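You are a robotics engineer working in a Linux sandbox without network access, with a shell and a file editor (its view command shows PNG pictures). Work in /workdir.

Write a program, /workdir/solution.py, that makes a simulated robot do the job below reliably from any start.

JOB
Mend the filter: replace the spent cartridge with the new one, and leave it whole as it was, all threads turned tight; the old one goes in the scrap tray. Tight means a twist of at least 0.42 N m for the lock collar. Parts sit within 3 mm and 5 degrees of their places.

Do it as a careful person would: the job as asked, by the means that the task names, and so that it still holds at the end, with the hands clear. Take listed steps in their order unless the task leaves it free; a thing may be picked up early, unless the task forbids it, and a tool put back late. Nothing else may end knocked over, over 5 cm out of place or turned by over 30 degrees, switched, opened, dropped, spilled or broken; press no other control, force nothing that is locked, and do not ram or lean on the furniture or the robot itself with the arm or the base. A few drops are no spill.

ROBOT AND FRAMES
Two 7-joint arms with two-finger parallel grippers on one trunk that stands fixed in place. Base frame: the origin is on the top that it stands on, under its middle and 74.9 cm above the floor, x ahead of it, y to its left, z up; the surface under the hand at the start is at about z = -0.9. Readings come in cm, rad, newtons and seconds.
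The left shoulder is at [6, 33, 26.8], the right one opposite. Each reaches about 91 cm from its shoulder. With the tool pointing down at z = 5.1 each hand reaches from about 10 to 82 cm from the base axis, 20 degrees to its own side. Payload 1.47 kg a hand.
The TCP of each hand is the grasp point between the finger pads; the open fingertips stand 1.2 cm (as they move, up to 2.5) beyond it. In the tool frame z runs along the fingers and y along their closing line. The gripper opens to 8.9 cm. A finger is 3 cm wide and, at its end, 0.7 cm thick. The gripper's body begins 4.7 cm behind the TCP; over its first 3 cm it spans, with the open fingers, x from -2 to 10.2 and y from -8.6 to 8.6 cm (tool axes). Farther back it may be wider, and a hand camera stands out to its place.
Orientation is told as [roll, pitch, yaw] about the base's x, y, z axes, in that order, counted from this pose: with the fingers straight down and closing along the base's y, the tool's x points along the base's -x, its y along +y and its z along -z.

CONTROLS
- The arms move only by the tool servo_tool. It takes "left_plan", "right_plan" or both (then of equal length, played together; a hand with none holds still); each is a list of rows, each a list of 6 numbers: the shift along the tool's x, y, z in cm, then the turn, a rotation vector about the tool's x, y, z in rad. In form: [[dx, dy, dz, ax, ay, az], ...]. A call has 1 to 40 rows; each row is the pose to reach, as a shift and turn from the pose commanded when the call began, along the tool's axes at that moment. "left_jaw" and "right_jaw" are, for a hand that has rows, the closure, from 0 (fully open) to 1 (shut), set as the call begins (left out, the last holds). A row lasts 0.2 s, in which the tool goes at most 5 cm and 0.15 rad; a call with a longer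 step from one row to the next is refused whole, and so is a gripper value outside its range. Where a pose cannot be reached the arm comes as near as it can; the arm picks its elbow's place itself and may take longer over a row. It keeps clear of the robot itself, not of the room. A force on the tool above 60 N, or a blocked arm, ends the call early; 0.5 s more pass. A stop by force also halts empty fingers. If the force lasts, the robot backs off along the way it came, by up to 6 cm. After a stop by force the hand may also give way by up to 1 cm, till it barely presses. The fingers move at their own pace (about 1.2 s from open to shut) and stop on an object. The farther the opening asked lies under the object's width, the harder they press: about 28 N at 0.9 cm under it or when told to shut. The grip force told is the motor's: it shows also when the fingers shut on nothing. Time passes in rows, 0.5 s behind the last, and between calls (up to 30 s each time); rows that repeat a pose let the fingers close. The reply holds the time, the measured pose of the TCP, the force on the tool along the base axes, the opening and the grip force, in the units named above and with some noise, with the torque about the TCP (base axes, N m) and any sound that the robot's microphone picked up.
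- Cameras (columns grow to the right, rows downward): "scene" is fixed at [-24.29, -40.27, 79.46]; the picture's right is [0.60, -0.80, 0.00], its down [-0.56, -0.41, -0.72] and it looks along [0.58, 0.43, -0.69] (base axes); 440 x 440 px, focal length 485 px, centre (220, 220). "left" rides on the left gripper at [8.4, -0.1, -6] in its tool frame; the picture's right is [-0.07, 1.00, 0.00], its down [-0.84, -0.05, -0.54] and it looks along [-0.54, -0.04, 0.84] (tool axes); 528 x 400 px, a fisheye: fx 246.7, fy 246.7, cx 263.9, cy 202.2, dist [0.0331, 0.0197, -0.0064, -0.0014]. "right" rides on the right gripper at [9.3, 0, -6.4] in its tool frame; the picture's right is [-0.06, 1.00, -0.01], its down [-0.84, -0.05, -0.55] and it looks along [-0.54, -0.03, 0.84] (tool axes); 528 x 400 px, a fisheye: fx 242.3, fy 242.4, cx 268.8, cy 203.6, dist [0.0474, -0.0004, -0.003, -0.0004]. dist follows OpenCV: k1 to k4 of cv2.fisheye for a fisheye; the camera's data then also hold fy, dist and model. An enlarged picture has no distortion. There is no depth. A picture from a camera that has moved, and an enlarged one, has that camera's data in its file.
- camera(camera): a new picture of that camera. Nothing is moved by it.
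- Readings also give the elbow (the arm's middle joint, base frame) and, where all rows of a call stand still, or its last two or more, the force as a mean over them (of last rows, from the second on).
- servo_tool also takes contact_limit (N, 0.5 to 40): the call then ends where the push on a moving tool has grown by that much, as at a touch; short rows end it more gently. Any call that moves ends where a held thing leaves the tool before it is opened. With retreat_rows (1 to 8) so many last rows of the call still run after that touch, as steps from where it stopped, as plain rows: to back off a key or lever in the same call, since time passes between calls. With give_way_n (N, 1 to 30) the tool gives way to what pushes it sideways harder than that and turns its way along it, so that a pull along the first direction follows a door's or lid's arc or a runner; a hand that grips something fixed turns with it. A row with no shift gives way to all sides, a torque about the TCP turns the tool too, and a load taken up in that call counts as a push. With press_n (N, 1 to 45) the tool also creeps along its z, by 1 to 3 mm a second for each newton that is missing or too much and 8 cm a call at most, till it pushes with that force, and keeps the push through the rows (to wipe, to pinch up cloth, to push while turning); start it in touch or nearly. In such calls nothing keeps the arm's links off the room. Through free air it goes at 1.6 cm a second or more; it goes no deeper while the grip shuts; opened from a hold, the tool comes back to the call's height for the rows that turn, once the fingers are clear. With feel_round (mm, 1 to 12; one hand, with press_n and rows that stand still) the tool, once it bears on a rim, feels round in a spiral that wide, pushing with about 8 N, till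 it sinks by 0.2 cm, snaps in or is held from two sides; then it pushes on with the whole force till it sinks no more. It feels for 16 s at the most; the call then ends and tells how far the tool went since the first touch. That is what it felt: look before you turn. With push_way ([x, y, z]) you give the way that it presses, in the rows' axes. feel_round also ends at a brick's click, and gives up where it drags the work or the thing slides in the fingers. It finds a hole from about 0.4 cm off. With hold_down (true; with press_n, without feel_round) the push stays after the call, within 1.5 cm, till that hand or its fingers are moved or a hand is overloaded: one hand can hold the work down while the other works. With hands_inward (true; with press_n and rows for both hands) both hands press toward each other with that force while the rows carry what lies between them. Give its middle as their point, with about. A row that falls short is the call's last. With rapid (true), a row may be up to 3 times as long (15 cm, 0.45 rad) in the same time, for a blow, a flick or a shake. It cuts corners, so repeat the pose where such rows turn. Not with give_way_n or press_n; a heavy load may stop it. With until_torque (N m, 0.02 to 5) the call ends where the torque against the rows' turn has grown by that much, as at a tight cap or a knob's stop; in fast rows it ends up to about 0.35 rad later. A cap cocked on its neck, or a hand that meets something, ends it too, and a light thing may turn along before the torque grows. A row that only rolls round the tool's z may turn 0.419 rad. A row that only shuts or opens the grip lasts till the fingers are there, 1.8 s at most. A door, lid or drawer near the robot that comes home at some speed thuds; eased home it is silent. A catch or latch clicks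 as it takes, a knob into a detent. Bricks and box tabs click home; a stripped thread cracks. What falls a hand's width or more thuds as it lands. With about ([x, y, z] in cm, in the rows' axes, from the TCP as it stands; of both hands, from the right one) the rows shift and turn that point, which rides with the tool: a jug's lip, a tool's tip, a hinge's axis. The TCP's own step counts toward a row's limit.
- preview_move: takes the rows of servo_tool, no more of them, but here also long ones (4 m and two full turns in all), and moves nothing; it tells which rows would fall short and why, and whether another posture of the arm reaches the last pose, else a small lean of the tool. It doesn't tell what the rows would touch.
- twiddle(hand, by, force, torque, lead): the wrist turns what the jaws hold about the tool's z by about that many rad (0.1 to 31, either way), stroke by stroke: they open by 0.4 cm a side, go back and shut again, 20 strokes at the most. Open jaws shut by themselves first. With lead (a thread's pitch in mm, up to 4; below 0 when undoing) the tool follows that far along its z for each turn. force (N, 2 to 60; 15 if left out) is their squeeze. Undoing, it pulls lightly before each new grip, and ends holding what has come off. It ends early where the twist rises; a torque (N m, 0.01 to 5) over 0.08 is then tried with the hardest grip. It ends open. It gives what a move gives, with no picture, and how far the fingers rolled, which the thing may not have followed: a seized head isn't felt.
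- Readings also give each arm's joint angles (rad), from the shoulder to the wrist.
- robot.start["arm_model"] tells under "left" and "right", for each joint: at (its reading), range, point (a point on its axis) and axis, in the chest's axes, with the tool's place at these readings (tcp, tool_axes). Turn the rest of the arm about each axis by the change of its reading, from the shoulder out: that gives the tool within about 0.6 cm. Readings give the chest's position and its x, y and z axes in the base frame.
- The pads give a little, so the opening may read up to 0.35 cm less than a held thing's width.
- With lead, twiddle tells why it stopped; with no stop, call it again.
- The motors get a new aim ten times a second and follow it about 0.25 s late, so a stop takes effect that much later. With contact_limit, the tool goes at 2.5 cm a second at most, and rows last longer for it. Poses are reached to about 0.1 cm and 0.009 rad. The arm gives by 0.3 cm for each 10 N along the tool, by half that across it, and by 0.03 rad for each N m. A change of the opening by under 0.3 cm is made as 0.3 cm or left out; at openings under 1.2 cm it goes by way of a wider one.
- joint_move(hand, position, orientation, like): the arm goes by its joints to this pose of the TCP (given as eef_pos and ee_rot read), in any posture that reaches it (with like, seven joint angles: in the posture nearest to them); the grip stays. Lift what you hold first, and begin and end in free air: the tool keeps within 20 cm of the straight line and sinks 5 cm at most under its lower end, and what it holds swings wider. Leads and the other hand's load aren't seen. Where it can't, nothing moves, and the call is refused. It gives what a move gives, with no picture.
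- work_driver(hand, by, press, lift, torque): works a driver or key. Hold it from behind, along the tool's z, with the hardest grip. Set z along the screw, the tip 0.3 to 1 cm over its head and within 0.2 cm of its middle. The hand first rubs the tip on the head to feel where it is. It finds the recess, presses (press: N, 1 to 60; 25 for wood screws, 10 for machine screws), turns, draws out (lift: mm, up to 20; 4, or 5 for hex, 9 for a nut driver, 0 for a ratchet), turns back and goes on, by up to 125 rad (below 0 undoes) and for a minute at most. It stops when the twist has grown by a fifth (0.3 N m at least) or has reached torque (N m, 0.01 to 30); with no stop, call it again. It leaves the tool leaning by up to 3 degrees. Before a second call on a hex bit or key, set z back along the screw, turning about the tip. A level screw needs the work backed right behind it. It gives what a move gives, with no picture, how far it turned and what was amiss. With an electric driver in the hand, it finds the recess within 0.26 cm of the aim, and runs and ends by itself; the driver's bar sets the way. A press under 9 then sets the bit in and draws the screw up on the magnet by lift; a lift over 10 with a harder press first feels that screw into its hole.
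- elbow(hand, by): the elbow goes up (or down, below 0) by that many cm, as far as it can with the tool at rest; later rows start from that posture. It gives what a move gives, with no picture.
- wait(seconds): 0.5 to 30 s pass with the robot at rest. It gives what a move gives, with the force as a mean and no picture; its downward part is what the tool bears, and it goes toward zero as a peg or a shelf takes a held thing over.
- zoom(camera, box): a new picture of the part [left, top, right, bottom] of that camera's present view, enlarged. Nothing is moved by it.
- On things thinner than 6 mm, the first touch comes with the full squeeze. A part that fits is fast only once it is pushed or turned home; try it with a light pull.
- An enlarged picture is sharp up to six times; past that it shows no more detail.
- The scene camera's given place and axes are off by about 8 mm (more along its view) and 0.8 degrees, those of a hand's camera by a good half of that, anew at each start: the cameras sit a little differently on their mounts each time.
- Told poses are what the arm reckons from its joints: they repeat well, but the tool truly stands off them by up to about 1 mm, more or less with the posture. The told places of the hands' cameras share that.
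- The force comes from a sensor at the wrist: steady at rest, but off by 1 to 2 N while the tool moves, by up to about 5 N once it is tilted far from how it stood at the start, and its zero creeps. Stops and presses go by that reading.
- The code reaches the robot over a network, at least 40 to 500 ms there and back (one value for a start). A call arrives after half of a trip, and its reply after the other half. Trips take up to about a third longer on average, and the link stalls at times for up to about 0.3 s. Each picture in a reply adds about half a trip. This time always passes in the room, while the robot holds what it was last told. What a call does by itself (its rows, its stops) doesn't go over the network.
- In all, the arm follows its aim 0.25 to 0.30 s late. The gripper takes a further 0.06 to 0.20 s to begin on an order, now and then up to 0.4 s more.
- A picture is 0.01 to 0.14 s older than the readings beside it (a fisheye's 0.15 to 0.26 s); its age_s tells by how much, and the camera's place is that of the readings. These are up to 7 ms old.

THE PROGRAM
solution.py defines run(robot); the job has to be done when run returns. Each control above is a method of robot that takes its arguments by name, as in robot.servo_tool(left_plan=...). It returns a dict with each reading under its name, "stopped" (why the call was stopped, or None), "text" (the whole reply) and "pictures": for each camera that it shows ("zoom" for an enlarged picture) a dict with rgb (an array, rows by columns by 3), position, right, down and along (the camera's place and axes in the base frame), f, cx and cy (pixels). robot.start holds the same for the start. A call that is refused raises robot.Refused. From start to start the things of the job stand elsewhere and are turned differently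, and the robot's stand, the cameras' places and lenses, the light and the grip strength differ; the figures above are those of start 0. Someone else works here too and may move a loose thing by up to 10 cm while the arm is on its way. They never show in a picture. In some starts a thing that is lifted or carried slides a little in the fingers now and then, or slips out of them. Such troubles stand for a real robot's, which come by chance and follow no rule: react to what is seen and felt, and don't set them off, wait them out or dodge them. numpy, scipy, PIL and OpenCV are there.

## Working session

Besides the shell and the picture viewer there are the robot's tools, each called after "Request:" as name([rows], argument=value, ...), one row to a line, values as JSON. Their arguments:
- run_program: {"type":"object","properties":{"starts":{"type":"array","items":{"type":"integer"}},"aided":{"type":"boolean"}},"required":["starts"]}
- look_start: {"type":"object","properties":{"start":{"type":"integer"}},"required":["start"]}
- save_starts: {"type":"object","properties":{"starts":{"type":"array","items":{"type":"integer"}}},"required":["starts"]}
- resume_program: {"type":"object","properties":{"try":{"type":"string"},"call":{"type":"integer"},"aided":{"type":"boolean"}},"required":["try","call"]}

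Start 0 reads:
t: 0.0
left_eef_pos: [38.17, 8.77, 33.25]
left_ee_rot: [0.0, 0.0, 0.0]
left_force: [0.2, 0.0, -0.1]
left_ft_torque: [0.0, 0.03, 0.0]
left_finger_gap: 8.89
left_gripper_force: 0.1
left_joint angles: [0.846, -0.264, -0.175, 2.011, -0.045, 1.391, -2.454]
left_elbow: [4.9, 35.6, 56.41]
right_eef_pos: [40.43, -22.48, 28.87]
right_ee_rot: [0.0, 0.002, 0.0]
right_force: [0.0, 0.0, 0.0]
right_ft_torque: [0.0, 0.0, 0.0]
right_finger_gap: 8.89
right_gripper_force: 0.1
right_joint angles: [1.124, -0.536, -0.667, 2.246, -0.33, 1.346, -2.534]
right_elbow: [4.01, -44.71, 54.08]
chest position: [0.0, -0.01, 26.79]
chest axes: [[1.0, 0.0001, 0.0], [-0.0001, 1.0, 0.0], [0.0, 0.0, 1.0]]
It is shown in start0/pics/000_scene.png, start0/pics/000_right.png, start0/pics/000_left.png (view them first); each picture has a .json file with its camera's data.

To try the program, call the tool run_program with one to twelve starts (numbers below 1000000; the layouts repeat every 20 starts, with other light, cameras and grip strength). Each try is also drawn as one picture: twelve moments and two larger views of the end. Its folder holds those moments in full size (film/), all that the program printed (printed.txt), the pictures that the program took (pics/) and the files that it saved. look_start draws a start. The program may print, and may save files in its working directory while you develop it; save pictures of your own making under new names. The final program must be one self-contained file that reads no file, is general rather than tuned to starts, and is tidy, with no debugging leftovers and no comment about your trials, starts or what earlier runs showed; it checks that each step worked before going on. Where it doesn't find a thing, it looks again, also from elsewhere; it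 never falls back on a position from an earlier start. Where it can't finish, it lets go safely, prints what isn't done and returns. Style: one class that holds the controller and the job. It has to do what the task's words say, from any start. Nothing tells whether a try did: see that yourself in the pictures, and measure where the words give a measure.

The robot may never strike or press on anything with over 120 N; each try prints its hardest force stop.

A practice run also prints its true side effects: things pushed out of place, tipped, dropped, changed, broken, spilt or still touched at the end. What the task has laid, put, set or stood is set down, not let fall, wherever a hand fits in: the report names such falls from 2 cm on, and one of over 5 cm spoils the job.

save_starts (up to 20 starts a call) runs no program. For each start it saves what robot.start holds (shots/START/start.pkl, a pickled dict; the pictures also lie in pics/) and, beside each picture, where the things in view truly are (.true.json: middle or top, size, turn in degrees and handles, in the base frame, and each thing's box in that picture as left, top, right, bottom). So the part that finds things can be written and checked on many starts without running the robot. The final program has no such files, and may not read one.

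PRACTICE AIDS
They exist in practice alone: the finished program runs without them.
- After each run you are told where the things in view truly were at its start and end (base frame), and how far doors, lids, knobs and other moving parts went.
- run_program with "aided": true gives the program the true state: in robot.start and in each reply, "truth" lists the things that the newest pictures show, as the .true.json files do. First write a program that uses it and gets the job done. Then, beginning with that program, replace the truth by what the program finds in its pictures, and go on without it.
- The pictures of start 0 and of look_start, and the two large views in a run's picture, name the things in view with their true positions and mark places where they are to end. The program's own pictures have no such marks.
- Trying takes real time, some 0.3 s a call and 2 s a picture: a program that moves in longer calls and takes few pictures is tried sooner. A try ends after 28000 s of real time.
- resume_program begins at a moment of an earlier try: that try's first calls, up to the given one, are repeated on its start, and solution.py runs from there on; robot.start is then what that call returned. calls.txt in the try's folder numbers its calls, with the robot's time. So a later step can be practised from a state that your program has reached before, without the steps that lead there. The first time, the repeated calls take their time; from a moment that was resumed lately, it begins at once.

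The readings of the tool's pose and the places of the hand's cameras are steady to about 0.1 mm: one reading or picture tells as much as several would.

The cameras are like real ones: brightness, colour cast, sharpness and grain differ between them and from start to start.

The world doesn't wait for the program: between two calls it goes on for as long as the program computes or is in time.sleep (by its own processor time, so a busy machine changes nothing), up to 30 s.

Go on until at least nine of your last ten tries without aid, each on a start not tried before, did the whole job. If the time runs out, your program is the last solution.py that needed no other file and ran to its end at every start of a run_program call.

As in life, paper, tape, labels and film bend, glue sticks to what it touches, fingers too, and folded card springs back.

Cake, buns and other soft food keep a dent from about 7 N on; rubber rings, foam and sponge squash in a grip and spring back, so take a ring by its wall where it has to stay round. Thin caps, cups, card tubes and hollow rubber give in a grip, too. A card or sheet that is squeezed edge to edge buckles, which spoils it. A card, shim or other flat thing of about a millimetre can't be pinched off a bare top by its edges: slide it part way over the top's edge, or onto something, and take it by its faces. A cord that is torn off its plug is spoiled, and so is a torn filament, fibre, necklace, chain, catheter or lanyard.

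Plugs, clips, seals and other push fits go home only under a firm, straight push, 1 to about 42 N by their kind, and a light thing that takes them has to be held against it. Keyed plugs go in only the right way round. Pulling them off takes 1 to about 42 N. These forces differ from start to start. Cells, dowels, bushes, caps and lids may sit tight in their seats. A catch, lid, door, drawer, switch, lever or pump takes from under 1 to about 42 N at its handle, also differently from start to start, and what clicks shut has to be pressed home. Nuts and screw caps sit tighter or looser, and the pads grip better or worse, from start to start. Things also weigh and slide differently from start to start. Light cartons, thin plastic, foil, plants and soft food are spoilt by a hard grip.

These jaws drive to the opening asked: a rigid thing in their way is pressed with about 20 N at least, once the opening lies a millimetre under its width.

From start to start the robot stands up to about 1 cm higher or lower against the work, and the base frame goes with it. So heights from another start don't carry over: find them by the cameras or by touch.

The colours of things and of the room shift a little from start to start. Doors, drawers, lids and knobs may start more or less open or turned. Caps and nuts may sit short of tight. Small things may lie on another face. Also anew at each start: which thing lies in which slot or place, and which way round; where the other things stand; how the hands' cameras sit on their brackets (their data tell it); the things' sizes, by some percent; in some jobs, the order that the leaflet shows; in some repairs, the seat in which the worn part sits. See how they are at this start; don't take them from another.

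```bash
cd /workdir; ls -laR . | head -50; cat start0/pics/*.json; nproc; free -g; python3 -c "import cv2, scipy, numpy; print(cv2.__version__, scipy.__version__, numpy.__version__)"
```

```text
.:
total 16
drwxr-xr-x  4 agent agent 4096 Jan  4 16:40 .
drwxr-xr-x 22 root  root  4096 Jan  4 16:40 ..
drwxr-xr-x  2 agent agent 4096 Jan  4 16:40 pics
drwxr-xr-x  3 agent agent 4096 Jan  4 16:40 start0

./pics:
total 8
drwxr-xr-x 2 agent agent 4096 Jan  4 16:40 .
drwxr-xr-x 4 agent agent 4096 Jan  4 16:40 ..

./start0:
total 12
drwxr-xr-x 3 agent agent 4096 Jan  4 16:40 .
drwxr-xr-x 4 agent agent 4096 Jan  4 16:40 ..
drwxr-xr-x 2 agent agent 4096 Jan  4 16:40 pics

./start0/pics:
total 896
drwxr-xr-x 2 agent agent   4096 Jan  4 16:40 .
drwxr-xr-x 3 agent agent   4096 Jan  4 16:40 ..
-rw-r--r-- 1 agent agent    271 Jan  1  1970 000_left.json
-rw-r--r-- 1 agent agent 317819 Jan  1  1970 000_left.png
-rw-r--r-- 1 agent agent    272 Jan  1  1970 000_right.json
-rw-r--r-- 1 agent agent 284269 Jan  1  1970 000_right.png
-rw-r--r-- 1 agent agent    197 Jan  1  1970 000_scene.json
-rw-r--r-- 1 agent agent 287780 Jan  1  1970 000_scene.png
{"position": [29.73, 8.57, 39.21], "right": [0.0663, 0.9978, -0.001], "down": [0.8411, -0.0554, 0.538], "along": [0.5368, -0.0365, -0.8429], "f": 246.7, "cx": 263.9, "cy": 202.2, "fy": 246.7, "dist": [0.0331, 0.0197, -0.0064, -0.0014], "model": "fisheye", "age_s": 0.232}{"position": [31.2, -22.47, 35.37], "right": [0.0591, 0.9983, 0.008], "down": [0.8377, -0.0539, 0.5435], "along": [0.5429, -0.0254, -0.8394], "f": 242.3, "cx": 268.8, "cy": 203.6, "fy": 242.4, "dist": [0.0474, -0.0004, -0.003, -0.0004], "model": "fisheye", "age_s": 0.235}{"position": [-24.29, -40.27, 79.46], "right": [0.5951, -0.8036, 0.0], "down": [-0.5558, -0.4116, -0.7222], "along":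 [0.5804, 0.4298, -0.6917], "f": 485.0, "cx": 220.0, "cy": 220.0, "age_s": 0.069}2
               total        used        free      shared  buff/cache   available
Mem:               3           0           3           0           0           3
Swap:              0           0           0
4.12.0 1.16.1 2.3.5
```

View /workdir/start0/pics/000_scene.png

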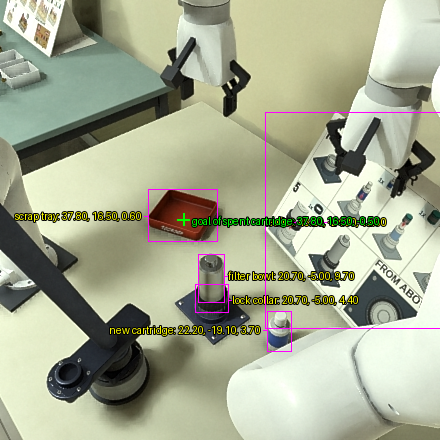

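View /workdir/start0/pics/000_right.png

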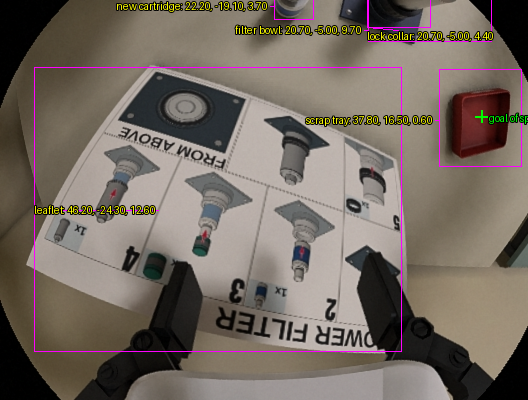

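View /workdir/start0/pics/000_left.png

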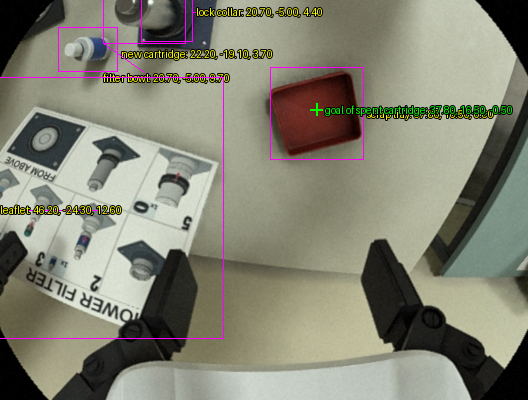

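Request:
save_starts(starts=[0,1,2,3,4,5,6,7,8,9,10,11,12,13,14,15,16,17,18,19])

```text
shots/0: start.pkl, pics/000_scene.true.json, pics/000_right.true.json, pics/000_left.true.json
shots/1: start.pkl, pics/000_scene.true.json, pics/000_right.true.json, pics/000_left.true.json
shots/2: start.pkl, pics/000_scene.true.json, pics/000_right.true.json, pics/000_left.true.json
shots/3: start.pkl, pics/000_scene.true.json, pics/000_right.true.json, pics/000_left.true.json
shots/4: start.pkl, pics/000_scene.true.json, pics/000_right.true.json, pics/000_left.true.json
shots/5: start.pkl, pics/000_scene.true.json, pics/000_right.true.json, pics/000_left.true.json
shots/6: start.pkl, pics/000_scene.true.json, pics/000_right.true.json, pics/000_left.true.json
shots/7: start.pkl, pics/000_scene.true.json, pics/000_right.true.json, pics/000_left.true.json
shots/8: start.pkl, pics/000_scene.true.json, pics/000_right.true.json, pics/000_left.true.json
shots/9: start.pkl, pics/000_scene.true.json, pics/000_right.true.json, pics/000_left.true.json
shots/10: start.pkl, pics/000_scene.true.json, pics/000_right.true.json, pics/000_left.true.json
shots/11: start.pkl, pics/000_scene.true.json, pics/000_right.true.json, pics/000_left.true.json
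shots/12: start.pkl, pics/000_scene.true.json, pics/000_right.true.json, pics/000_left.true.json
shots/13: start.pkl, pics/000_scene.true.json, pics/000_right.true.json, pics/000_left.true.json
shots/14: start.pkl, pics/000_scene.true.json, pics/000_right.true.json, pics/000_left.true.json
shots/15: start.pkl, pics/000_scene.true.json, pics/000_right.true.json, pics/000_left.true.json
shots/16: start.pkl, pics/000_scene.true.json, pics/000_right.true.json, pics/000_left.true.json
shots/17: start.pkl, pics/000_scene.true.json, pics/000_right.true.json, pics/000_left.true.json
shots/18: start.pkl, pics/000_scene.true.json, pics/000_right.true.json, pics/000_left.true.json
shots/19: start.pkl, pics/000_scene.true.json, pics/000_right.true.json, pics/000_left.true.json
```

```bash
cd /workdir; ls -R shots/0; cat shots/0/pics/000_scene.true.json; echo; python3 -c "
import pickle
d=pickle.load(open('shots/0/start.pkl','rb'))
for k,v in d.items():
    if k=='pictures':
        for c,p in v.items(): print(c,{a:(b if a!='rgb' else b.shape) for a,b in p.items()})
    else: print(k,v)
"
python3 -c "
from PIL import Image
W=Image.new('RGB',(440*4,440*3))
for s in range(12):
    W.paste(Image.open(f'shots/{s}/pics/000_scene.png'),(440*(s%4),440*(s//4)))
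W.save('pics/m1.png')
W=Image.new('RGB',(440*4,440*2))
for s in range(12,20):
    W.paste(Image.open(f'shots/{s}/pics/000_scene.png'),(440*(s%4),440*((s-12)//4)))
W.save('pics/m2.png')
"
```

```text
shots/0:
pics
start.pkl

shots/0/pics:
000_left.json
000_left.png
000_left.true.json
000_right.json
000_right.png
000_right.true.json
000_scene.json
000_scene.png
000_scene.true.json
{"time_s": 0.0, "things": [{"name": "new cartridge", "centre": [22.2, -19.1, 3.7], "size": [3.8, 3.8, 9.1], "yaw": -70.0, "tilt": 0, "foot_top_z": [-0.9, 8.2], "box": [267, 311, 291, 351]}, {"name": "filter bowl", "centre": [20.7, -5.0, 9.7], "size": [5.4, 5.4, 10.5], "yaw": -104.0, "tilt": 0, "foot_top_z": [4.5, 15.0], "box": [198, 254, 224, 302]}, {"name": "lock collar", "centre": [20.7, -5.0, 4.4], "size": [6.2, 6.2, 2.1], "yaw": -104.0, "tilt": 0, "foot_top_z": [3.3, 5.4], "box": [195, 284, 228, 312]}, {"name": "scrap", "top": [37.8, 16.5, -0.5], "size": [12.5, 10.9], "yaw": -76.0}, {"name": "leaflet", "centre": [46.2, -24.3, 12.6], "size": [42.6, 19.6, 26.9], "yaw": -115.0, "tilt": 0, "foot_top_z": [-0.9, 26.0], "box": [265, 112, 440, 328]}, {"name": "scrap tray", "centre": [37.8, 16.5, 0.6], "size": [13.1, 11.5, 3.0], "yaw": -76.0, "tilt": 0, "foot_top_z": [-0.9, 2.1], "box": [148, 189, 217, 241]}]}
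stopped None
text t: 0.0
left_eef_pos: [38.17, 8.77, 33.25]
left_ee_rot: [0.0, 0.0, 0.0]
left_force: [0.2, 0.0, -0.1]
left_ft_torque: [0.0, 0.03, 0.0]
left_finger_gap: 8.89
left_gripper_force: 0.1
left_joint angles: [0.846, -0.264, -0.175, 2.011, -0.045, 1.391, -2.454]
left_elbow: [4.9, 35.6, 56.41]
right_eef_pos: [40.43, -22.48, 28.87]
right_ee_rot: [0.0, 0.002, 0.0]
right_force: [0.0, 0.0, 0.0]
right_ft_torque: [0.0, 0.0, 0.0]
right_finger_gap: 8.89
right_gripper_force: 0.1
right_joint angles: [1.124, -0.536, -0.667, 2.246, -0.33, 1.346, -2.534]
right_elbow: [4.01, -44.71, 54.08]
chest position: [0.0, -0.01, 26.79]
chest axes: [[1.0, 0.0001, 0.0], [-0.0001, 1.0, 0.0], [0.0, 0.0, 1.0]]
t 0.0
left_eef_pos [38.17, 8.77, 33.25]
left_ee_rot [0.0, 0.0, 0.0]
left_force [0.2, 0.0, -0.1]
left_ft_torque [0.0, 0.03, 0.0]
left_finger_gap 8.89
left_gripper_force 0.1
left_joint angles [0.846, -0.264, -0.175, 2.011, -0.045, 1.391, -2.454]
left_elbow [4.9, 35.6, 56.41]
right_eef_pos [40.43, -22.48, 28.87]
right_ee_rot [0.0, 0.002, 0.0]
right_force [0.0, 0.0, 0.0]
right_ft_torque [0.0, 0.0, 0.0]
right_finger_gap 8.89
right_gripper_force 0.1
right_joint angles [1.124, -0.536, -0.667, 2.246, -0.33, 1.346, -2.534]
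right_elbow [4.01, -44.71, 54.08]
chest position [0.0, -0.01, 26.79]
chest axes [[1.0, 0.0001, 0.0], [-0.0001, 1.0, 0.0], [0.0, 0.0, 1.0]]
scene {'position': array([-24.29, -40.27,  79.46]), 'right': array([ 0.5951, -0.8036,  0.    ]), 'down': array([-0.5558, -0.4116, -0.7222]), 'along': array([ 0.5804,  0.4298, -0.6917]), 'f': 485.0, 'cx': 220.0, 'cy': 220.0, 'age_s': 0.069, 'rgb': (440, 440, 3)}
right {'position': array([ 31.2 , -22.47,  35.37]), 'right': array([0.0591, 0.9983, 0.008 ]), 'down': array([ 0.8377, -0.0539,  0.5435]), 'along': array([ 0.5429, -0.0254, -0.8394]), 'f': 242.3, 'cx': 268.8, 'cy': 203.6, 'fy': 242.4, 'dist': array([ 0.0474, -0.0004, -0.003 , -0.0004]), 'model': 'fisheye', 'age_s': 0.235, 'rgb': (400, 528, 3)}
left {'position': array([29.73,  8.57, 39.21]), 'right': array([ 0.0663,  0.9978, -0.001 ]), 'down': array([ 0.8411, -0.0554,  0.538 ]), 'along': array([ 0.5368, -0.0365, -0.8429]), 'f': 246.7, 'cx': 263.9, 'cy': 202.2, 'fy': 246.7, 'dist': array([ 0.0331,  0.0197, -0.0064, -0.0014]), 'model': 'fisheye', 'age_s': 0.232, 'rgb': (400, 528, 3)}
arm_model {'left': {'at': [0.84666, -0.2632, -0.17366, 2.01027, -0.0452, 1.39085, -2.45463], 'range': [[-3.05433, 3.05433], [-2.02458, 2.05949], [-3.05433, 3.05433], [-0.05236, 3.15905], [-3.05433, 3.05433], [-1.65806, 3.10669], [-3.05433, 3.05433]], 'point': [[6.0, 33.0, 0.0], [6.0, 33.0, 0.0], [0.95, 38.71, 28.29], [4.94, 35.57, 29.64], [32.29, 13.6, 31.13], [32.29, 13.6, 31.13], [38.16, 8.78, 21.43]], 'axis': [[0.0, 0.0, -1.0], [0.749, 0.6625, 0.0], [0.1724, -0.1949, -0.9655], [0.6272, 0.7776, -0.045], [-0.7607, 0.6239, 0.1789], [0.6341, 0.7732, -0.0004], [0.0003, 0.0004, 1.0]], 'slides': [False, False, False, False, False, False, False], 'tcp': [38.16, 8.77, 6.45], 'tool_axes': [[-1.0, -0.0001, 0.0003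], [-0.0001, 1.0, -0.0004], [-0.0003, -0.0004, -1.0]]}, 'right': {'at': [1.12347, -0.53529, -0.66619, 2.24606, -0.32934, 1.3453, -2.53492], 'range': [[-3.05433, 3.05433], [-2.02458, 2.05949], [-3.05433, 3.05433], [-0.05236, 3.15905], [-3.05433, 3.05433], [-1.65806, 3.10669], [-3.05433, 3.05433]], 'point': [[6.0, -33.0, 0.0], [6.0, -33.0, 0.0], [-0.46, -46.48, 25.21], [4.0, -44.68, 27.31], [34.22, -26.8, 26.76], [34.22, -26.8, 26.76], [40.46, -22.48, 17.05]], 'axis': [[0.0, 0.0, 1.0], [-0.9016, 0.4325, 0.0], [-0.2206, -0.4599, 0.8601], [-0.479, 0.8193, 0.3152], [0.8011, 0.5548, -0.2247], [-0.5693, 0.8221, 0.0], [-0.0009, -0.0006, -1.0]], 'slides': [False, False, False, False, False, False, False], 'tcp': [40.44, -22.49, 2.07], 'tool_axes': [[-1.0, 0.0009, 0.0009], [0.0009, 1.0, -0.0006], [-0.0009, -0.0006, -1.0]]}}
```

View /workdir/pics/m1.png

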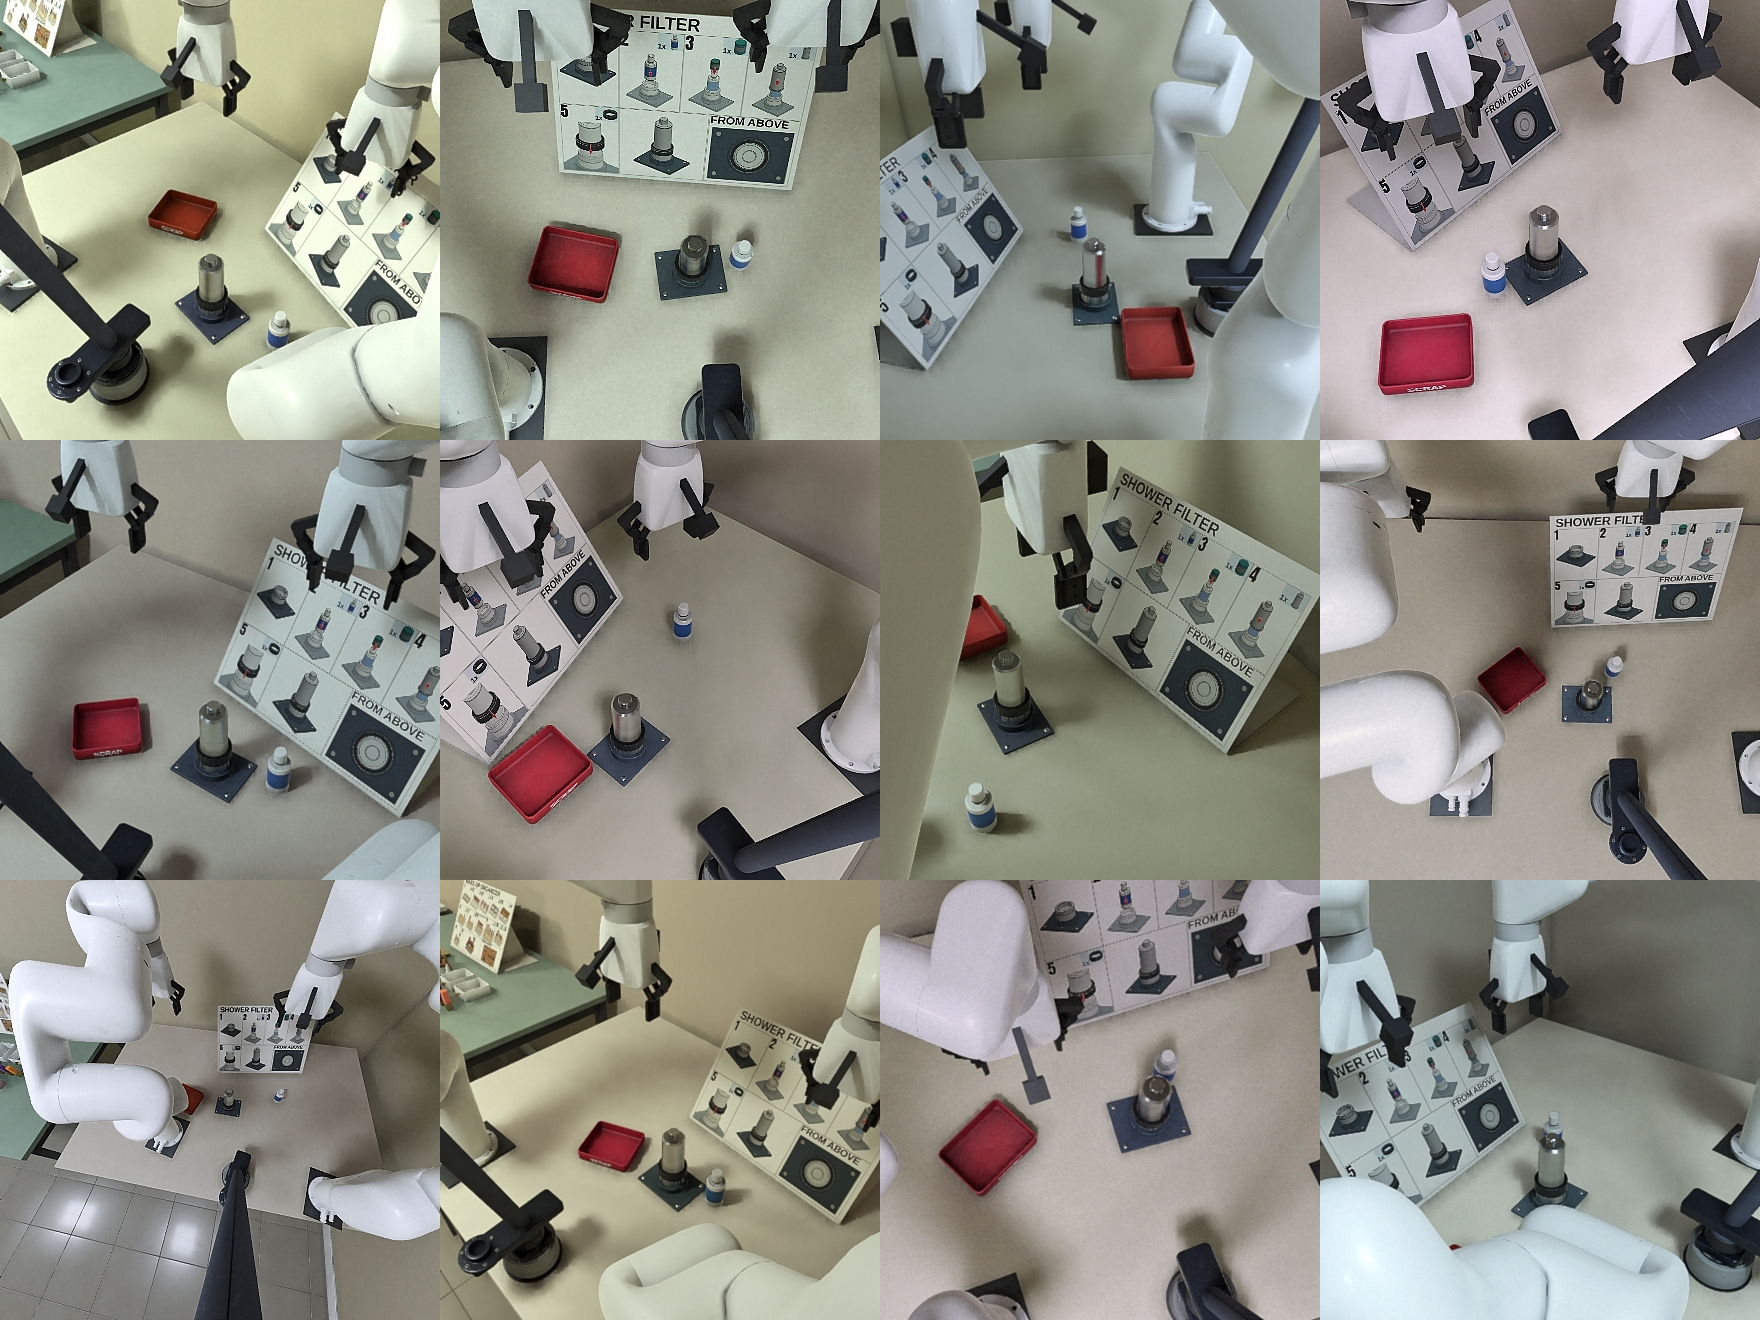

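View /workdir/pics/m2.png

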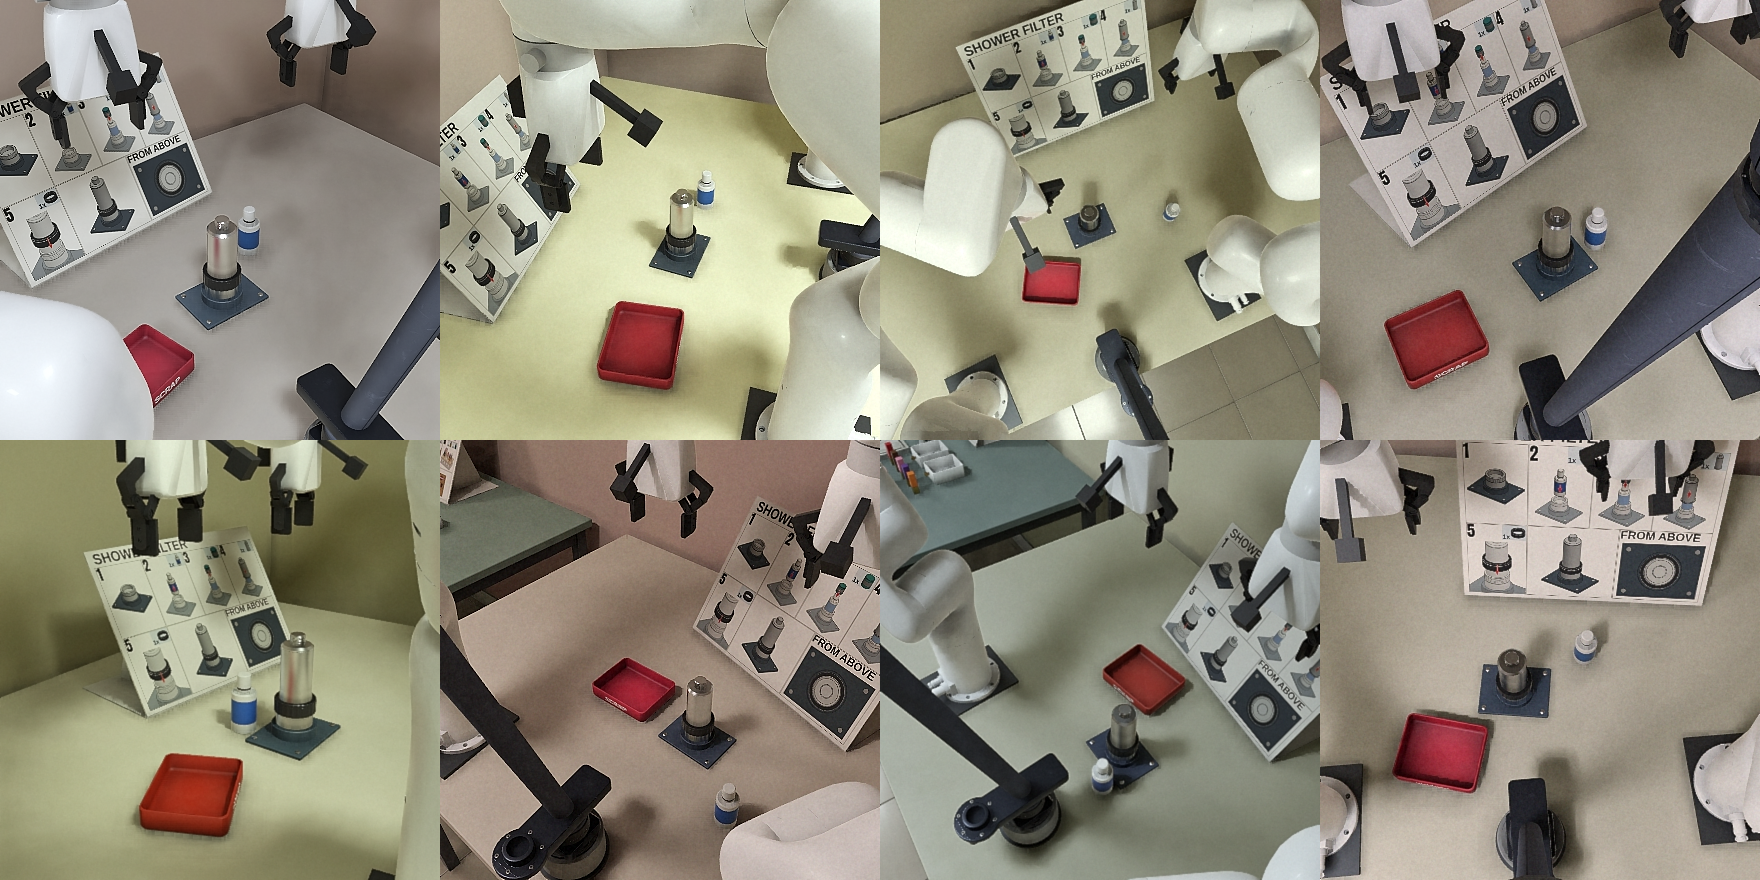

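```bash
cd /workdir; python3 -c "
import pickle,json,numpy as np
for s in range(20):
    d=pickle.load(open(f'shots/{s}/start.pkl','rb'))
    T={}
    for c in ['scene','left','right']:
        for t in json.load(open(f'shots/{s}/pics/000_{c}.true.json'))['things']: T[t['name']]=t
    print('==',s,'L',d['left_eef_pos'],d['left_ee_rot'],'R',d['right_eef_pos'],d['right_ee_rot'],'cam',d['pictures']['scene']['position'],d['pictures']['scene']['f'], d['chest position'])
    print('   ',d['left_joint angles'],d['right_joint angles'])
    for n,t in sorted(T.items()):
        if n=='scrap': continue
        print('    ',n,t.get('centre',t.get('top')),t['size'],t['yaw'],t.get('foot_top_z'), {k:v for k,v in t.items() if k not in('name','centre','top','size','yaw','foot_top_z','box','tilt')})
"
```

```text
== 0 L [38.17, 8.77, 33.25] [0.0, 0.0, 0.0] R [40.43, -22.48, 28.87] [0.0, 0.002, 0.0] cam [-24.29 -40.27  79.46] 485.0 [0.0, -0.01, 26.79]
    [0.846, -0.264, -0.175, 2.011, -0.045, 1.391, -2.454] [1.124, -0.536, -0.667, 2.246, -0.33, 1.346, -2.534]
     filter bowl [20.7, -5.0, 9.7] [5.4, 5.4, 10.5] -104.0 [4.5, 15.0] {}
     leaflet [46.2, -24.3, 12.6] [42.6, 19.6, 26.9] -115.0 [-0.9, 26.0] {}
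     lock collar [20.7, -5.0, 4.4] [6.2, 6.2, 2.1] -104.0 [3.3, 5.4] {}
     new cartridge [22.2, -19.1, 3.7] [3.8, 3.8, 9.1] -70.0 [-0.9, 8.2] {}
     scrap tray [37.8, 16.5, 0.6] [13.1, 11.5, 3.0] -76.0 [-0.9, 2.1] {}
== 1 L [34.22, 19.07, 42.31] [0.0, 0.0, 0.0] R [38.15, -8.74, 38.35] [0.0, -0.002, -0.002] cam [-4.74  8.88 93.37] 579.1 [0.0, 0.0, 26.8]
    [1.246, -0.597, -0.492, 1.929, -0.272, 1.747, -2.36] [0.759, -0.241, -0.094, 1.847, -0.023, 1.534, -2.473]
     filter bowl [24.1, 2.9, 9.2] [4.9, 4.9, 9.5] -84.0 [4.4, 13.9] {}
     leaflet [50.4, 3.7, 12.6] [41.5, 19.0, 26.2] -97.0 [-0.4, 25.7] {}
     lock collar [24.1, 2.9, 4.3] [5.6, 5.6, 1.9] -84.0 [3.4, 5.2] {}
     new cartridge [25.8, -5.4, 3.7] [3.5, 3.5, 8.2] 171.0 [-0.4, 7.8] {}
     scrap tray [25.6, 22.2, 1.1] [13.0, 10.7, 3.1] -104.0 [-0.4, 2.7] {}
== 2 L [38.38, 7.9, 39.0] [0.0, 0.0, 0.002] R [33.03, -20.93, 36.84] [0.002, 0.002, -0.002] cam [21.17 63.96 59.9 ] 491.4 [-0.02, 0.01, 26.79]
    [0.625, -0.211, 0.03, 1.799, 0.005, 1.553, -2.487] [1.049, -0.681, -0.407, 2.168, -0.25, 1.611, -2.424]
     filter bowl [22.9, -4.0, 8.7] [4.8, 4.8, 9.4] -85.0 [4.0, 13.5] {}
     leaflet [53.4, -10.4, 12.3] [41.4, 19.0, 26.1] -103.0 [-0.8, 25.4] {}
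     lock collar [22.9, -4.0, 3.9] [5.5, 5.5, 1.8] -85.0 [3.0, 4.9] {}
     new cartridge [26.8, -25.0, 3.3] [3.4, 3.4, 8.1] 132.0 [-0.8, 7.4] {}
== 3 L [31.76, 4.12, 38.89] [0.0, -0.001, 0.006] R [31.11, -23.62, 38.88] [0.004, 0.002, 0.002] cam [-20.03  12.83  83.08] 587.8 [0.01, 0.01, 26.81]
    [0.73, -0.29, 0.093, 1.876, 0.026, 1.553, -2.32] [1.04, -0.766, -0.391, 2.149, -0.267, 1.714, -2.431]
     filter bowl [35.4, -11.5, 10.2] [5.4, 5.4, 10.6] -80.0 [4.9, 15.6] {}
     lock collar [35.4, -11.5, 4.8] [6.2, 6.2, 2.1] -80.0 [3.8, 5.9] {}
     new cartridge [34.9, -2.4, 4.1] [3.9, 3.9, 9.2] 44.0 [-0.5, 8.7] {}
     scrap tray [26.8, 11.4, 1.0] [13.9, 11.4, 2.9] -106.0 [-0.5, 2.5] {}
== 4 L [34.37, 18.79, 37.3] [-0.002, -0.001, 0.002] R [35.06, -17.58, 38.28] [-0.005, -0.001, -0.002] cam [-26.22 -28.42  78.14] 566.8 [0.0, 0.02, 26.78]
    [1.164, -0.623, -0.468, 2.107, -0.267, 1.602, -2.375] [1.119, -0.552, -0.433, 2.046, -0.227, 1.606, -2.405]
     filter bowl [28.6, -1.1, 10.2] [5.4, 5.4, 10.5] -98.0 [4.9, 15.5] {}
     leaflet [49.2, -15.4, 13.2] [43.2, 19.8, 27.3] -110.0 [-0.4, 26.9] {}
     lock collar [28.6, -1.1, 4.8] [6.2, 6.2, 2.1] -98.0 [3.8, 5.9] {}
     new cartridge [30.1, -12.3, 4.1] [3.8, 3.8, 9.1] 24.0 [-0.4, 8.7] {}
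     scrap tray [27.3, 19.9, 1.0] [12.1, 11.7, 2.9] -55.0 [-0.4, 2.5] {}
== 5 L [37.49, 11.42, 38.43] [0.0, 0.0, 0.001] R [42.79, -17.63, 27.67] [-0.002, 0.002, 0.002] cam [-12.06  22.43  81.62] 529.1 [0.01, 0.01, 26.78]
    [0.895, -0.319, -0.237, 1.906, -0.073, 1.546, -2.468] [1.155, -0.346, -0.665, 2.169, -0.222, 1.258, -2.553]
     filter bowl [28.1, 0.6, 10.1] [5.2, 5.2, 10.2] -76.0 [5.0, 15.2] {}
     leaflet [58.3, 6.5, 14.1] [45.4, 20.8, 28.7] -63.0 [-0.2, 28.4] {}
     lock collar [28.1, 0.6, 4.9] [6.0, 6.0, 2.0] -76.0 [3.9, 5.9] {}
     new cartridge [43.8, -22.7, 4.2] [3.7, 3.7, 8.8] 73.0 [-0.2, 8.6] {}
     scrap tray [31.9, 15.5, 1.2] [13.6, 11.6, 2.8] -79.0 [-0.2, 2.6] {}
== 6 L [45.19, 39.66, 31.98] [0.0, 0.0, 0.0] R [31.81, -3.76, 37.08] [0.0, 0.0, 0.0] cam [ 13.98 -50.95  74.11] 604.4 [0.01, -0.02, 26.8]
    [-0.911, -0.354, 0.623, 2.059, 0.208, 1.377, 2.786] [0.709, -0.291, 0.115, 1.929, 0.033, 1.501, -2.325]
     filter bowl [29.4, 10.0, 8.8] [4.9, 4.9, 9.7] -87.0 [4.0, 13.6] {}
     leaflet [59.6, 11.6, 12.0] [41.3, 18.9, 26.1] -76.0 [-1.0, 25.1] {}
     lock collar [29.4, 10.0, 3.9] [5.7, 5.7, 1.9] -87.0 [2.9, 4.8] {}
     new cartridge [19.1, -5.2, 3.2] [3.5, 3.5, 8.4] -146.0 [-1.0, 7.4] {}
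     scrap tray [29.0, 32.7, 0.6] [12.3, 11.1, 3.2] -85.0 [-1.0, 2.2] {}
== 7 L [47.66, 42.53, 30.19] [0.0, 0.0, -0.002] R [52.47, -2.5, 28.88] [0.0, 0.0, 0.0] cam [-1.14 15.28 98.88] 448.6 [-0.01, 0.0, 26.8]
    [-0.63, -0.188, 0.37, 2.016, 0.07, 1.302, 2.855] [0.18, 0.298, 0.482, 1.524, -0.14, 1.354, -2.468]
     filter bowl [20.7, 5.5, 9.0] [4.9, 4.9, 9.6] -92.0 [4.2, 13.8] {}
     leaflet [49.2, -5.8, 11.5] [38.8, 17.8, 24.5] -88.0 [-0.7, 23.8] {}
     lock collar [20.7, 5.5, 4.1] [5.6, 5.6, 1.9] -92.0 [3.2, 5.0] {}
     new cartridge [28.4, -0.7, 3.4] [3.5, 3.5, 8.3] 67.0 [-0.7, 7.6] {}
     scrap tray [26.1, 22.4, 0.8] [12.4, 10.7, 3.0] -52.0 [-0.7, 2.3] {}
== 8 L [35.07, 39.5, 39.18] [0.0, 0.002, 0.0] R [39.06, -2.17, 40.79] [0.0, 0.0, 0.002] cam [-9.54  2.55 78.02] 184.6 [0.01, 0.0, 26.81]
    [-0.873, -0.654, 0.408, 2.08, 0.244, 1.672, 2.625] [0.663, -0.052, 0.084, 1.581, 0.003, 1.613, -2.396]
     filter bowl [27.3, 13.2, 9.2] [5.0, 5.0, 9.8] -79.0 [4.3, 14.1] {}
     leaflet [60.8, 8.3, 13.0] [43.3, 19.9, 27.4] -70.0 [-0.7, 26.7] {}
     lock collar [27.3, 13.2, 4.2] [5.7, 5.7, 1.9] -79.0 [3.3, 5.2] {}
     new cartridge [39.5, -7.2, 3.6] [3.5, 3.5, 8.4] 115.0 [-0.7, 7.8] {}
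     scrap tray [23.6, 32.7, 0.9] [12.7, 11.9, 3.2] -97.0 [-0.7, 2.5] {}
== 9 L [31.94, 2.94, 38.78] [-0.002, -0.002, 0.002] R [41.34, -33.78, 29.75] [-0.002, 0.0, 0.0] cam [-16.26 -48.13  75.59] 437.4 [0.0, -0.01, 26.8]
    [0.705, -0.26, 0.129, 1.85, 0.031, 1.546, -2.313] [1.216, -0.812, -0.876, 2.213, -0.593, 1.529, -2.59]
     filter bowl [30.8, -8.4, 10.1] [5.5, 5.5, 10.7] -94.0 [4.8, 15.5] {}
     leaflet [56.9, -20.2, 12.8] [42.6, 19.5, 26.9] -96.0 [-0.7, 26.2] {}
     lock collar [30.8, -8.4, 4.7] [6.3, 6.3, 2.1] -94.0 [3.6, 5.7] {}
     new cartridge [33.3, -17.9, 3.9] [3.9, 3.9, 9.2] -5.0 [-0.7, 8.5] {}
     scrap tray [28.9, 8.7, 0.7] [12.7, 11.4, 2.8] -70.0 [-0.7, 2.1] {}
== 10 L [36.22, 14.94, 31.98] [0.0, 0.0, 0.0] R [35.28, -17.02, 38.89] [0.0, 0.0, 0.0] cam [  2.08  16.84 100.87] 604.4 [-0.01, -0.01, 26.8]
    [1.138, -0.497, -0.469, 2.189, -0.22, 1.407, -2.386] [1.112, -0.527, -0.426, 2.014, -0.209, 1.613, -2.412]
     filter bowl [31.0, -3.4, 10.9] [5.6, 5.6, 10.9] -94.0 [5.4, 16.4] {}
     leaflet [62.1, -15.4, 13.5] [43.3, 19.9, 27.4] -91.0 [-0.2, 27.2] {}
     lock collar [31.0, -3.4, 5.3] [6.4, 6.4, 2.1] -94.0 [4.2, 6.4] {}
     new cartridge [37.8, -8.8, 4.6] [4.0, 4.0, 9.4] 22.0 [-0.2, 9.3] {}
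     scrap tray [35.1, 24.6, 1.4] [14.0, 10.5, 3.1] -62.0 [-0.2, 2.9] {}
== 11 L [39.22, 33.85, 35.64] [0.0, 0.0, 0.0] R [46.29, -1.24, 28.87] [0.0, 0.0, 0.0] cam [-14.01  59.21  68.74] 503.2 [-0.0, -0.0, 26.8]
    [1.379, -0.958, -0.798, 2.075, -0.644, 1.796, -2.461] [0.473, 0.119, 0.208, 1.728, -0.026, 1.299, -2.456]
     filter bowl [29.2, 8.3, 10.5] [5.3, 5.3, 10.5] -83.0 [5.3, 15.7] {}
     leaflet [56.4, 15.4, 12.9] [41.1, 18.8, 25.9] -84.0 [-0.1, 25.9] {}
     lock collar [29.2, 8.3, 5.2] [6.1, 6.1, 2.0] -83.0 [4.1, 6.2] {}
     new cartridge [39.1, -3.8, 4.5] [3.8, 3.8, 9.0] -116.0 [-0.1, 9.0] {}
     scrap tray [27.2, 33.2, 1.4] [12.3, 10.5, 2.9] -82.0 [-0.1, 2.8] {}
== 12 L [37.06, 12.74, 33.07] [0.0, 0.0, 0.002] R [40.29, -22.78, 32.4] [0.0, 0.0, -0.002] cam [-27.26  32.29  63.45] 581.7 [0.0, -0.0, 26.8]
    [0.763, -0.37, -0.152, 2.11, -0.056, 1.4, -2.51] [1.126, -0.543, -0.639, 2.154, -0.316, 1.445, -2.541]
     filter bowl [33.7, -2.7, 10.4] [5.4, 5.4, 10.5] -83.0 [5.1, 15.6] {}
     leaflet [65.9, 5.9, 13.0] [41.8, 19.2, 26.4] -75.0 [-0.2, 26.2] {}
     lock collar [33.7, -2.7, 5.0] [6.2, 6.2, 2.1] -83.0 [4.0, 6.1] {}
     new cartridge [42.3, -13.2, 4.3] [3.8, 3.8, 9.1] 95.0 [-0.2, 8.8] {}
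     scrap tray [25.2, 15.3, 1.3] [12.3, 10.3, 2.9] -68.0 [-0.2, 2.7] {}
== 13 L [38.96, 24.98, 32.57] [0.0, 0.002, 0.0] R [37.17, -12.27, 38.29] [0.0, 0.0, 0.0] cam [15.17 68.84 68.75] 504.4 [-0.01, -0.01, 26.82]
    [0.826, -0.539, -0.445, 2.204, -0.225, 1.436, -2.674] [0.995, -0.356, -0.321, 1.932, -0.11, 1.55, -2.445]
     filter bowl [31.4, 1.4, 9.5] [5.0, 5.0, 9.8] -95.0 [4.6, 14.4] {}
     leaflet [66.9, 7.2, 12.2] [39.7, 18.2, 25.1] -88.0 [-0.4, 24.7] {}
     lock collar [31.4, 1.4, 4.5] [5.8, 5.8, 1.9] -95.0 [3.6, 5.5] {}
     new cartridge [30.1, -14.1, 3.8] [3.6, 3.6, 8.5] -160.0 [-0.4, 8.1] {}
     scrap tray [31.6, 24.2, 1.0] [13.7, 11.6, 2.8] -84.0 [-0.4, 2.4] {}
== 14 L [31.69, 4.87, 37.91] [0.0, 0.0, 0.0] R [47.0, -38.81, 27.66] [0.0, 0.0, -0.002] cam [ 12.62   1.24 101.03] 394.7 [-0.02, -0.01, 26.8]
    [0.745, -0.316, 0.068, 1.929, 0.021, 1.529, -2.332] [-1.068, -0.326, 0.82, 2.119, 0.25, 1.258, 2.789]
     filter bowl [32.9, -8.3, 9.4] [5.1, 5.1, 10.0] -93.0 [4.4, 14.4] {}
     leaflet [68.6, -18.9, 13.3] [44.2, 20.3, 27.9] -92.0 [-0.7, 27.2] {}
     lock collar [32.9, -8.3, 4.3] [5.8, 5.8, 2.0] -93.0 [3.3, 5.3] {}
     new cartridge [26.4, -28.7, 3.6] [3.6, 3.6, 8.6] 150.0 [-0.7, 7.9] {}
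     scrap tray [23.6, 6.7, 0.7] [13.9, 10.4, 2.8] -120.0 [-0.7, 2.2] {}
== 15 L [38.37, 7.78, 32.6] [0.0, 0.0, 0.0] R [35.75, -34.95, 33.15] [0.0, 0.002, 0.0] cam [-23.34   9.32  83.76] 589.0 [0.01, -0.01, 26.79]
    [0.623, -0.232, 0.035, 2.005, 0.009, 1.37, -2.487] [1.306, -1.094, -0.74, 2.225, -0.665, 1.817, -2.419]
     filter bowl [26.9, -9.7, 9.7] [5.1, 5.1, 10.0] -75.0 [4.7, 14.6] {}
     leaflet [56.3, -3.0, 13.4] [43.7, 20.0, 27.6] -65.0 [-0.4, 27.1] {}
     lock collar [26.9, -9.7, 4.6] [5.9, 5.9, 2.0] -75.0 [3.6, 5.5] {}
     new cartridge [29.5, -17.9, 3.9] [3.6, 3.6, 8.6] -71.0 [-0.4, 8.2] {}
     scrap tray [19.5, 12.0, 1.0] [13.0, 11.5, 2.8] -81.0 [-0.4, 2.4] {}
== 16 L [41.45, 20.65, 32.06] [0.0, 0.0, 0.0] R [37.81, -10.2, 30.2] [-0.002, 0.0, 0.001] cam [ 5.42 79.37 42.94] 604.4 [0.0, -0.0, 26.79]
    [1.62, -0.724, -0.915, 2.089, -0.553, 1.55, -2.281] [0.902, -0.305, -0.243, 2.129, -0.075, 1.311, -2.452]
     filter bowl [32.2, 1.5, 10.8] [5.5, 5.5, 10.8] -100.0 [5.4, 16.2] {}
     leaflet [58.2, -15.0, 12.5] [40.1, 18.4, 25.3] -107.0 [-0.2, 25.2] {}
     lock collar [32.2, 1.5, 5.3] [6.3, 6.3, 2.1] -100.0 [4.2, 6.3] {}
     new cartridge [39.9, 3.0, 4.5] [3.9, 3.9, 9.3] 24.0 [-0.2, 9.2] {}
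     scrap tray [37.0, 23.8, 1.3] [13.6, 10.6, 2.9] -73.0 [-0.2, 2.7] {}
== 17 L [37.78, 10.0, 34.79] [0.0, 0.0, -0.002] R [32.43, -21.98, 36.72] [0.002, 0.0, 0.0] cam [-26.47 -35.45  73.06] 519.3 [0.01, -0.01, 26.8]
    [0.89, -0.297, -0.22, 1.995, -0.065, 1.438, -2.456] [1.042, -0.721, -0.405, 2.192, -0.264, 1.627, -2.426]
     filter bowl [29.1, -3.7, 9.2] [5.0, 5.0, 9.8] -96.0 [4.3, 14.0] {}
     leaflet [58.2, -9.5, 13.2] [44.1, 20.2, 27.8] -110.0 [-0.7, 27.1] {}
     lock collar [29.1, -3.7, 4.2] [5.7, 5.7, 1.9] -96.0 [3.2, 5.1] {}
     new cartridge [17.6, -16.1, 3.5] [3.5, 3.5, 8.4] -148.0 [-0.7, 7.7] {}
     scrap tray [31.8, 12.8, 0.7] [13.3, 10.7, 2.8] -93.0 [-0.7, 2.1] {}
== 18 L [35.36, 16.68, 35.15] [0.0, 0.002, -0.002] R [37.19, -12.16, 32.94] [0.0, 0.0, 0.0] cam [-10.9  -34.5   82.21] 493.9 [0.01, 0.01, 26.81]
    [1.119, -0.546, -0.447, 2.133, -0.227, 1.513, -2.398] [0.984, -0.374, -0.325, 2.1, -0.119, 1.4, -2.44]
     filter bowl [20.4, -0.3, 9.6] [5.1, 5.1, 10.1] -94.0 [4.5, 14.6] {}
     leaflet [53.8, -1.1, 11.8] [39.2, 18.0, 24.8] -101.0 [-0.6, 24.1] {}
     lock collar [20.4, -0.3, 4.4] [5.9, 5.9, 2.0] -94.0 [3.4, 5.4] {}
     new cartridge [13.5, -3.2, 3.7] [3.7, 3.7, 8.7] 137.0 [-0.6, 8.1] {}
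     scrap tray [34.9, 10.3, 0.8] [14.0, 11.7, 2.8] -85.0 [-0.6, 2.2] {}
== 19 L [35.58, 16.41, 35.01] [0.0, 0.0, 0.0] R [42.48, -18.4, 29.66] [0.0, 0.0, -0.002] cam [-8.87  0.26 97.07] 604.4 [-0.01, -0.01, 26.8]
    [1.112, -0.534, -0.442, 2.131, -0.22, 1.503, -2.4] [1.15, -0.379, -0.653, 2.135, -0.234, 1.319, -2.55]
     filter bowl [24.7, 0.8, 9.5] [5.2, 5.2, 10.1] -99.0 [4.4, 14.5] {}
     leaflet [50.7, -13.9, 12.9] [43.1, 19.7, 27.2] -98.0 [-0.7, 26.5] {}
     lock collar [24.7, 0.8, 4.3] [5.9, 5.9, 2.0] -99.0 [3.3, 5.3] {}
     new cartridge [30.3, -11.7, 3.6] [3.7, 3.7, 8.7] 28.0 [-0.7, 8.0] {}
     scrap tray [14.5, 13.4, 0.8] [13.4, 10.7, 3.1] -105.0 [-0.7, 2.3] {}
```

```bash
cd /workdir; cat > solution.py <<'E'
def run(robot):
    print(dir(robot))
    r=robot.zoom(camera='scene',box=[170,20,440,320])
    print(r.keys(), r['text'])
    print({k:v for k,v in r['pictures']['zoom'].items() if k!='rgb'}, r['pictures']['zoom']['rgb'].shape)
    robot.zoom(camera='scene',box=[205,50,285,130])
    robot.zoom(camera='scene',box=[240,70,330,160])
    robot.zoom(camera='scene',box=[290,100,380,190])
    robot.zoom(camera='scene',box=[335,130,435,230])
    robot.zoom(camera='scene',box=[175,125,255,205])
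    robot.zoom(camera='scene',box=[80,200,200,320])
    robot.zoom(camera='scene',box=[65,330,140,405])
E
```

```text
(no output)
```

Request:
run_program(starts=[6], aided=true)

```text
start 6: the program ran to its end; ended at 1 s after 8 calls; force stops 0; side effects: none; picture: runs/002_start6/film.png
truly, at the start (base frame, cm): new cartridge middle [19.1, -5.2, 3.2], turned -146.0 degrees; filter bowl middle [29.4, 10.0, 8.8], turned -87.0 degrees; lock collar middle [29.4, 10.0, 3.9], turned -87.0 degrees; scrap top [29.0, 32.7, -0.6], turned -85.0 degrees; scrap tray middle [29.0, 32.7, 0.6], turned -85.0 degrees; leaflet middle [59.6, 11.6, 12.0], turned -76.0 degrees
truly, at the end (base frame, cm): new cartridge middle [19.1, -5.2, 3.2], turned -146.0 degrees; filter bowl middle [29.4, 10.0, 8.8], turned -87.0 degrees; lock collar middle [29.4, 10.0, 3.9], turned -87.0 degrees; scrap top [29.0, 32.7, -0.6], turned -85.0 degrees; scrap tray middle [29.0, 32.7, 0.6], turned -85.0 degrees; leaflet middle [59.6, 11.6, 12.0], turned -76.0 degrees
['Refused', '__class__', '__copy__', '__deepcopy__', '__delattr__', '__dict__', '__dir__', '__doc__', '__eq__', '__firstlineno__', '__format__', '__ge__', '__getattr__', '__getattribute__', '__getstate__', '__gt__', '__hash__', '__init__', '__init_subclass__', '__le__', '__lt__', '__module__', '__ne__', '__new__', '__reduce__', '__reduce_ex__', '__repr__', '__setattr__', '__sizeof__', '__static_attributes__', '__str__', '__subclasshook__', '__weakref__', '_answer', '_n', 'start']
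dict_keys(['stopped', 'text', '1.47 times; it has an f, cx and cy of its own', 'truth', 'pictures']) 1.47 times; it has an f, cx and cy of its own
{'position': array([ 13.98, -50.95,  74.11]), 'right': array([ 0.8967, -0.4427,  0.    ]), 'down': array([-0.3094, -0.6266, -0.7153]), 'along': array([ 0.3167,  0.6414, -0.6988]), 'f': 886.5, 'cx': 117.3, 'cy': 293.3, 'age_s': 0.116} (440, 440, 3)
```

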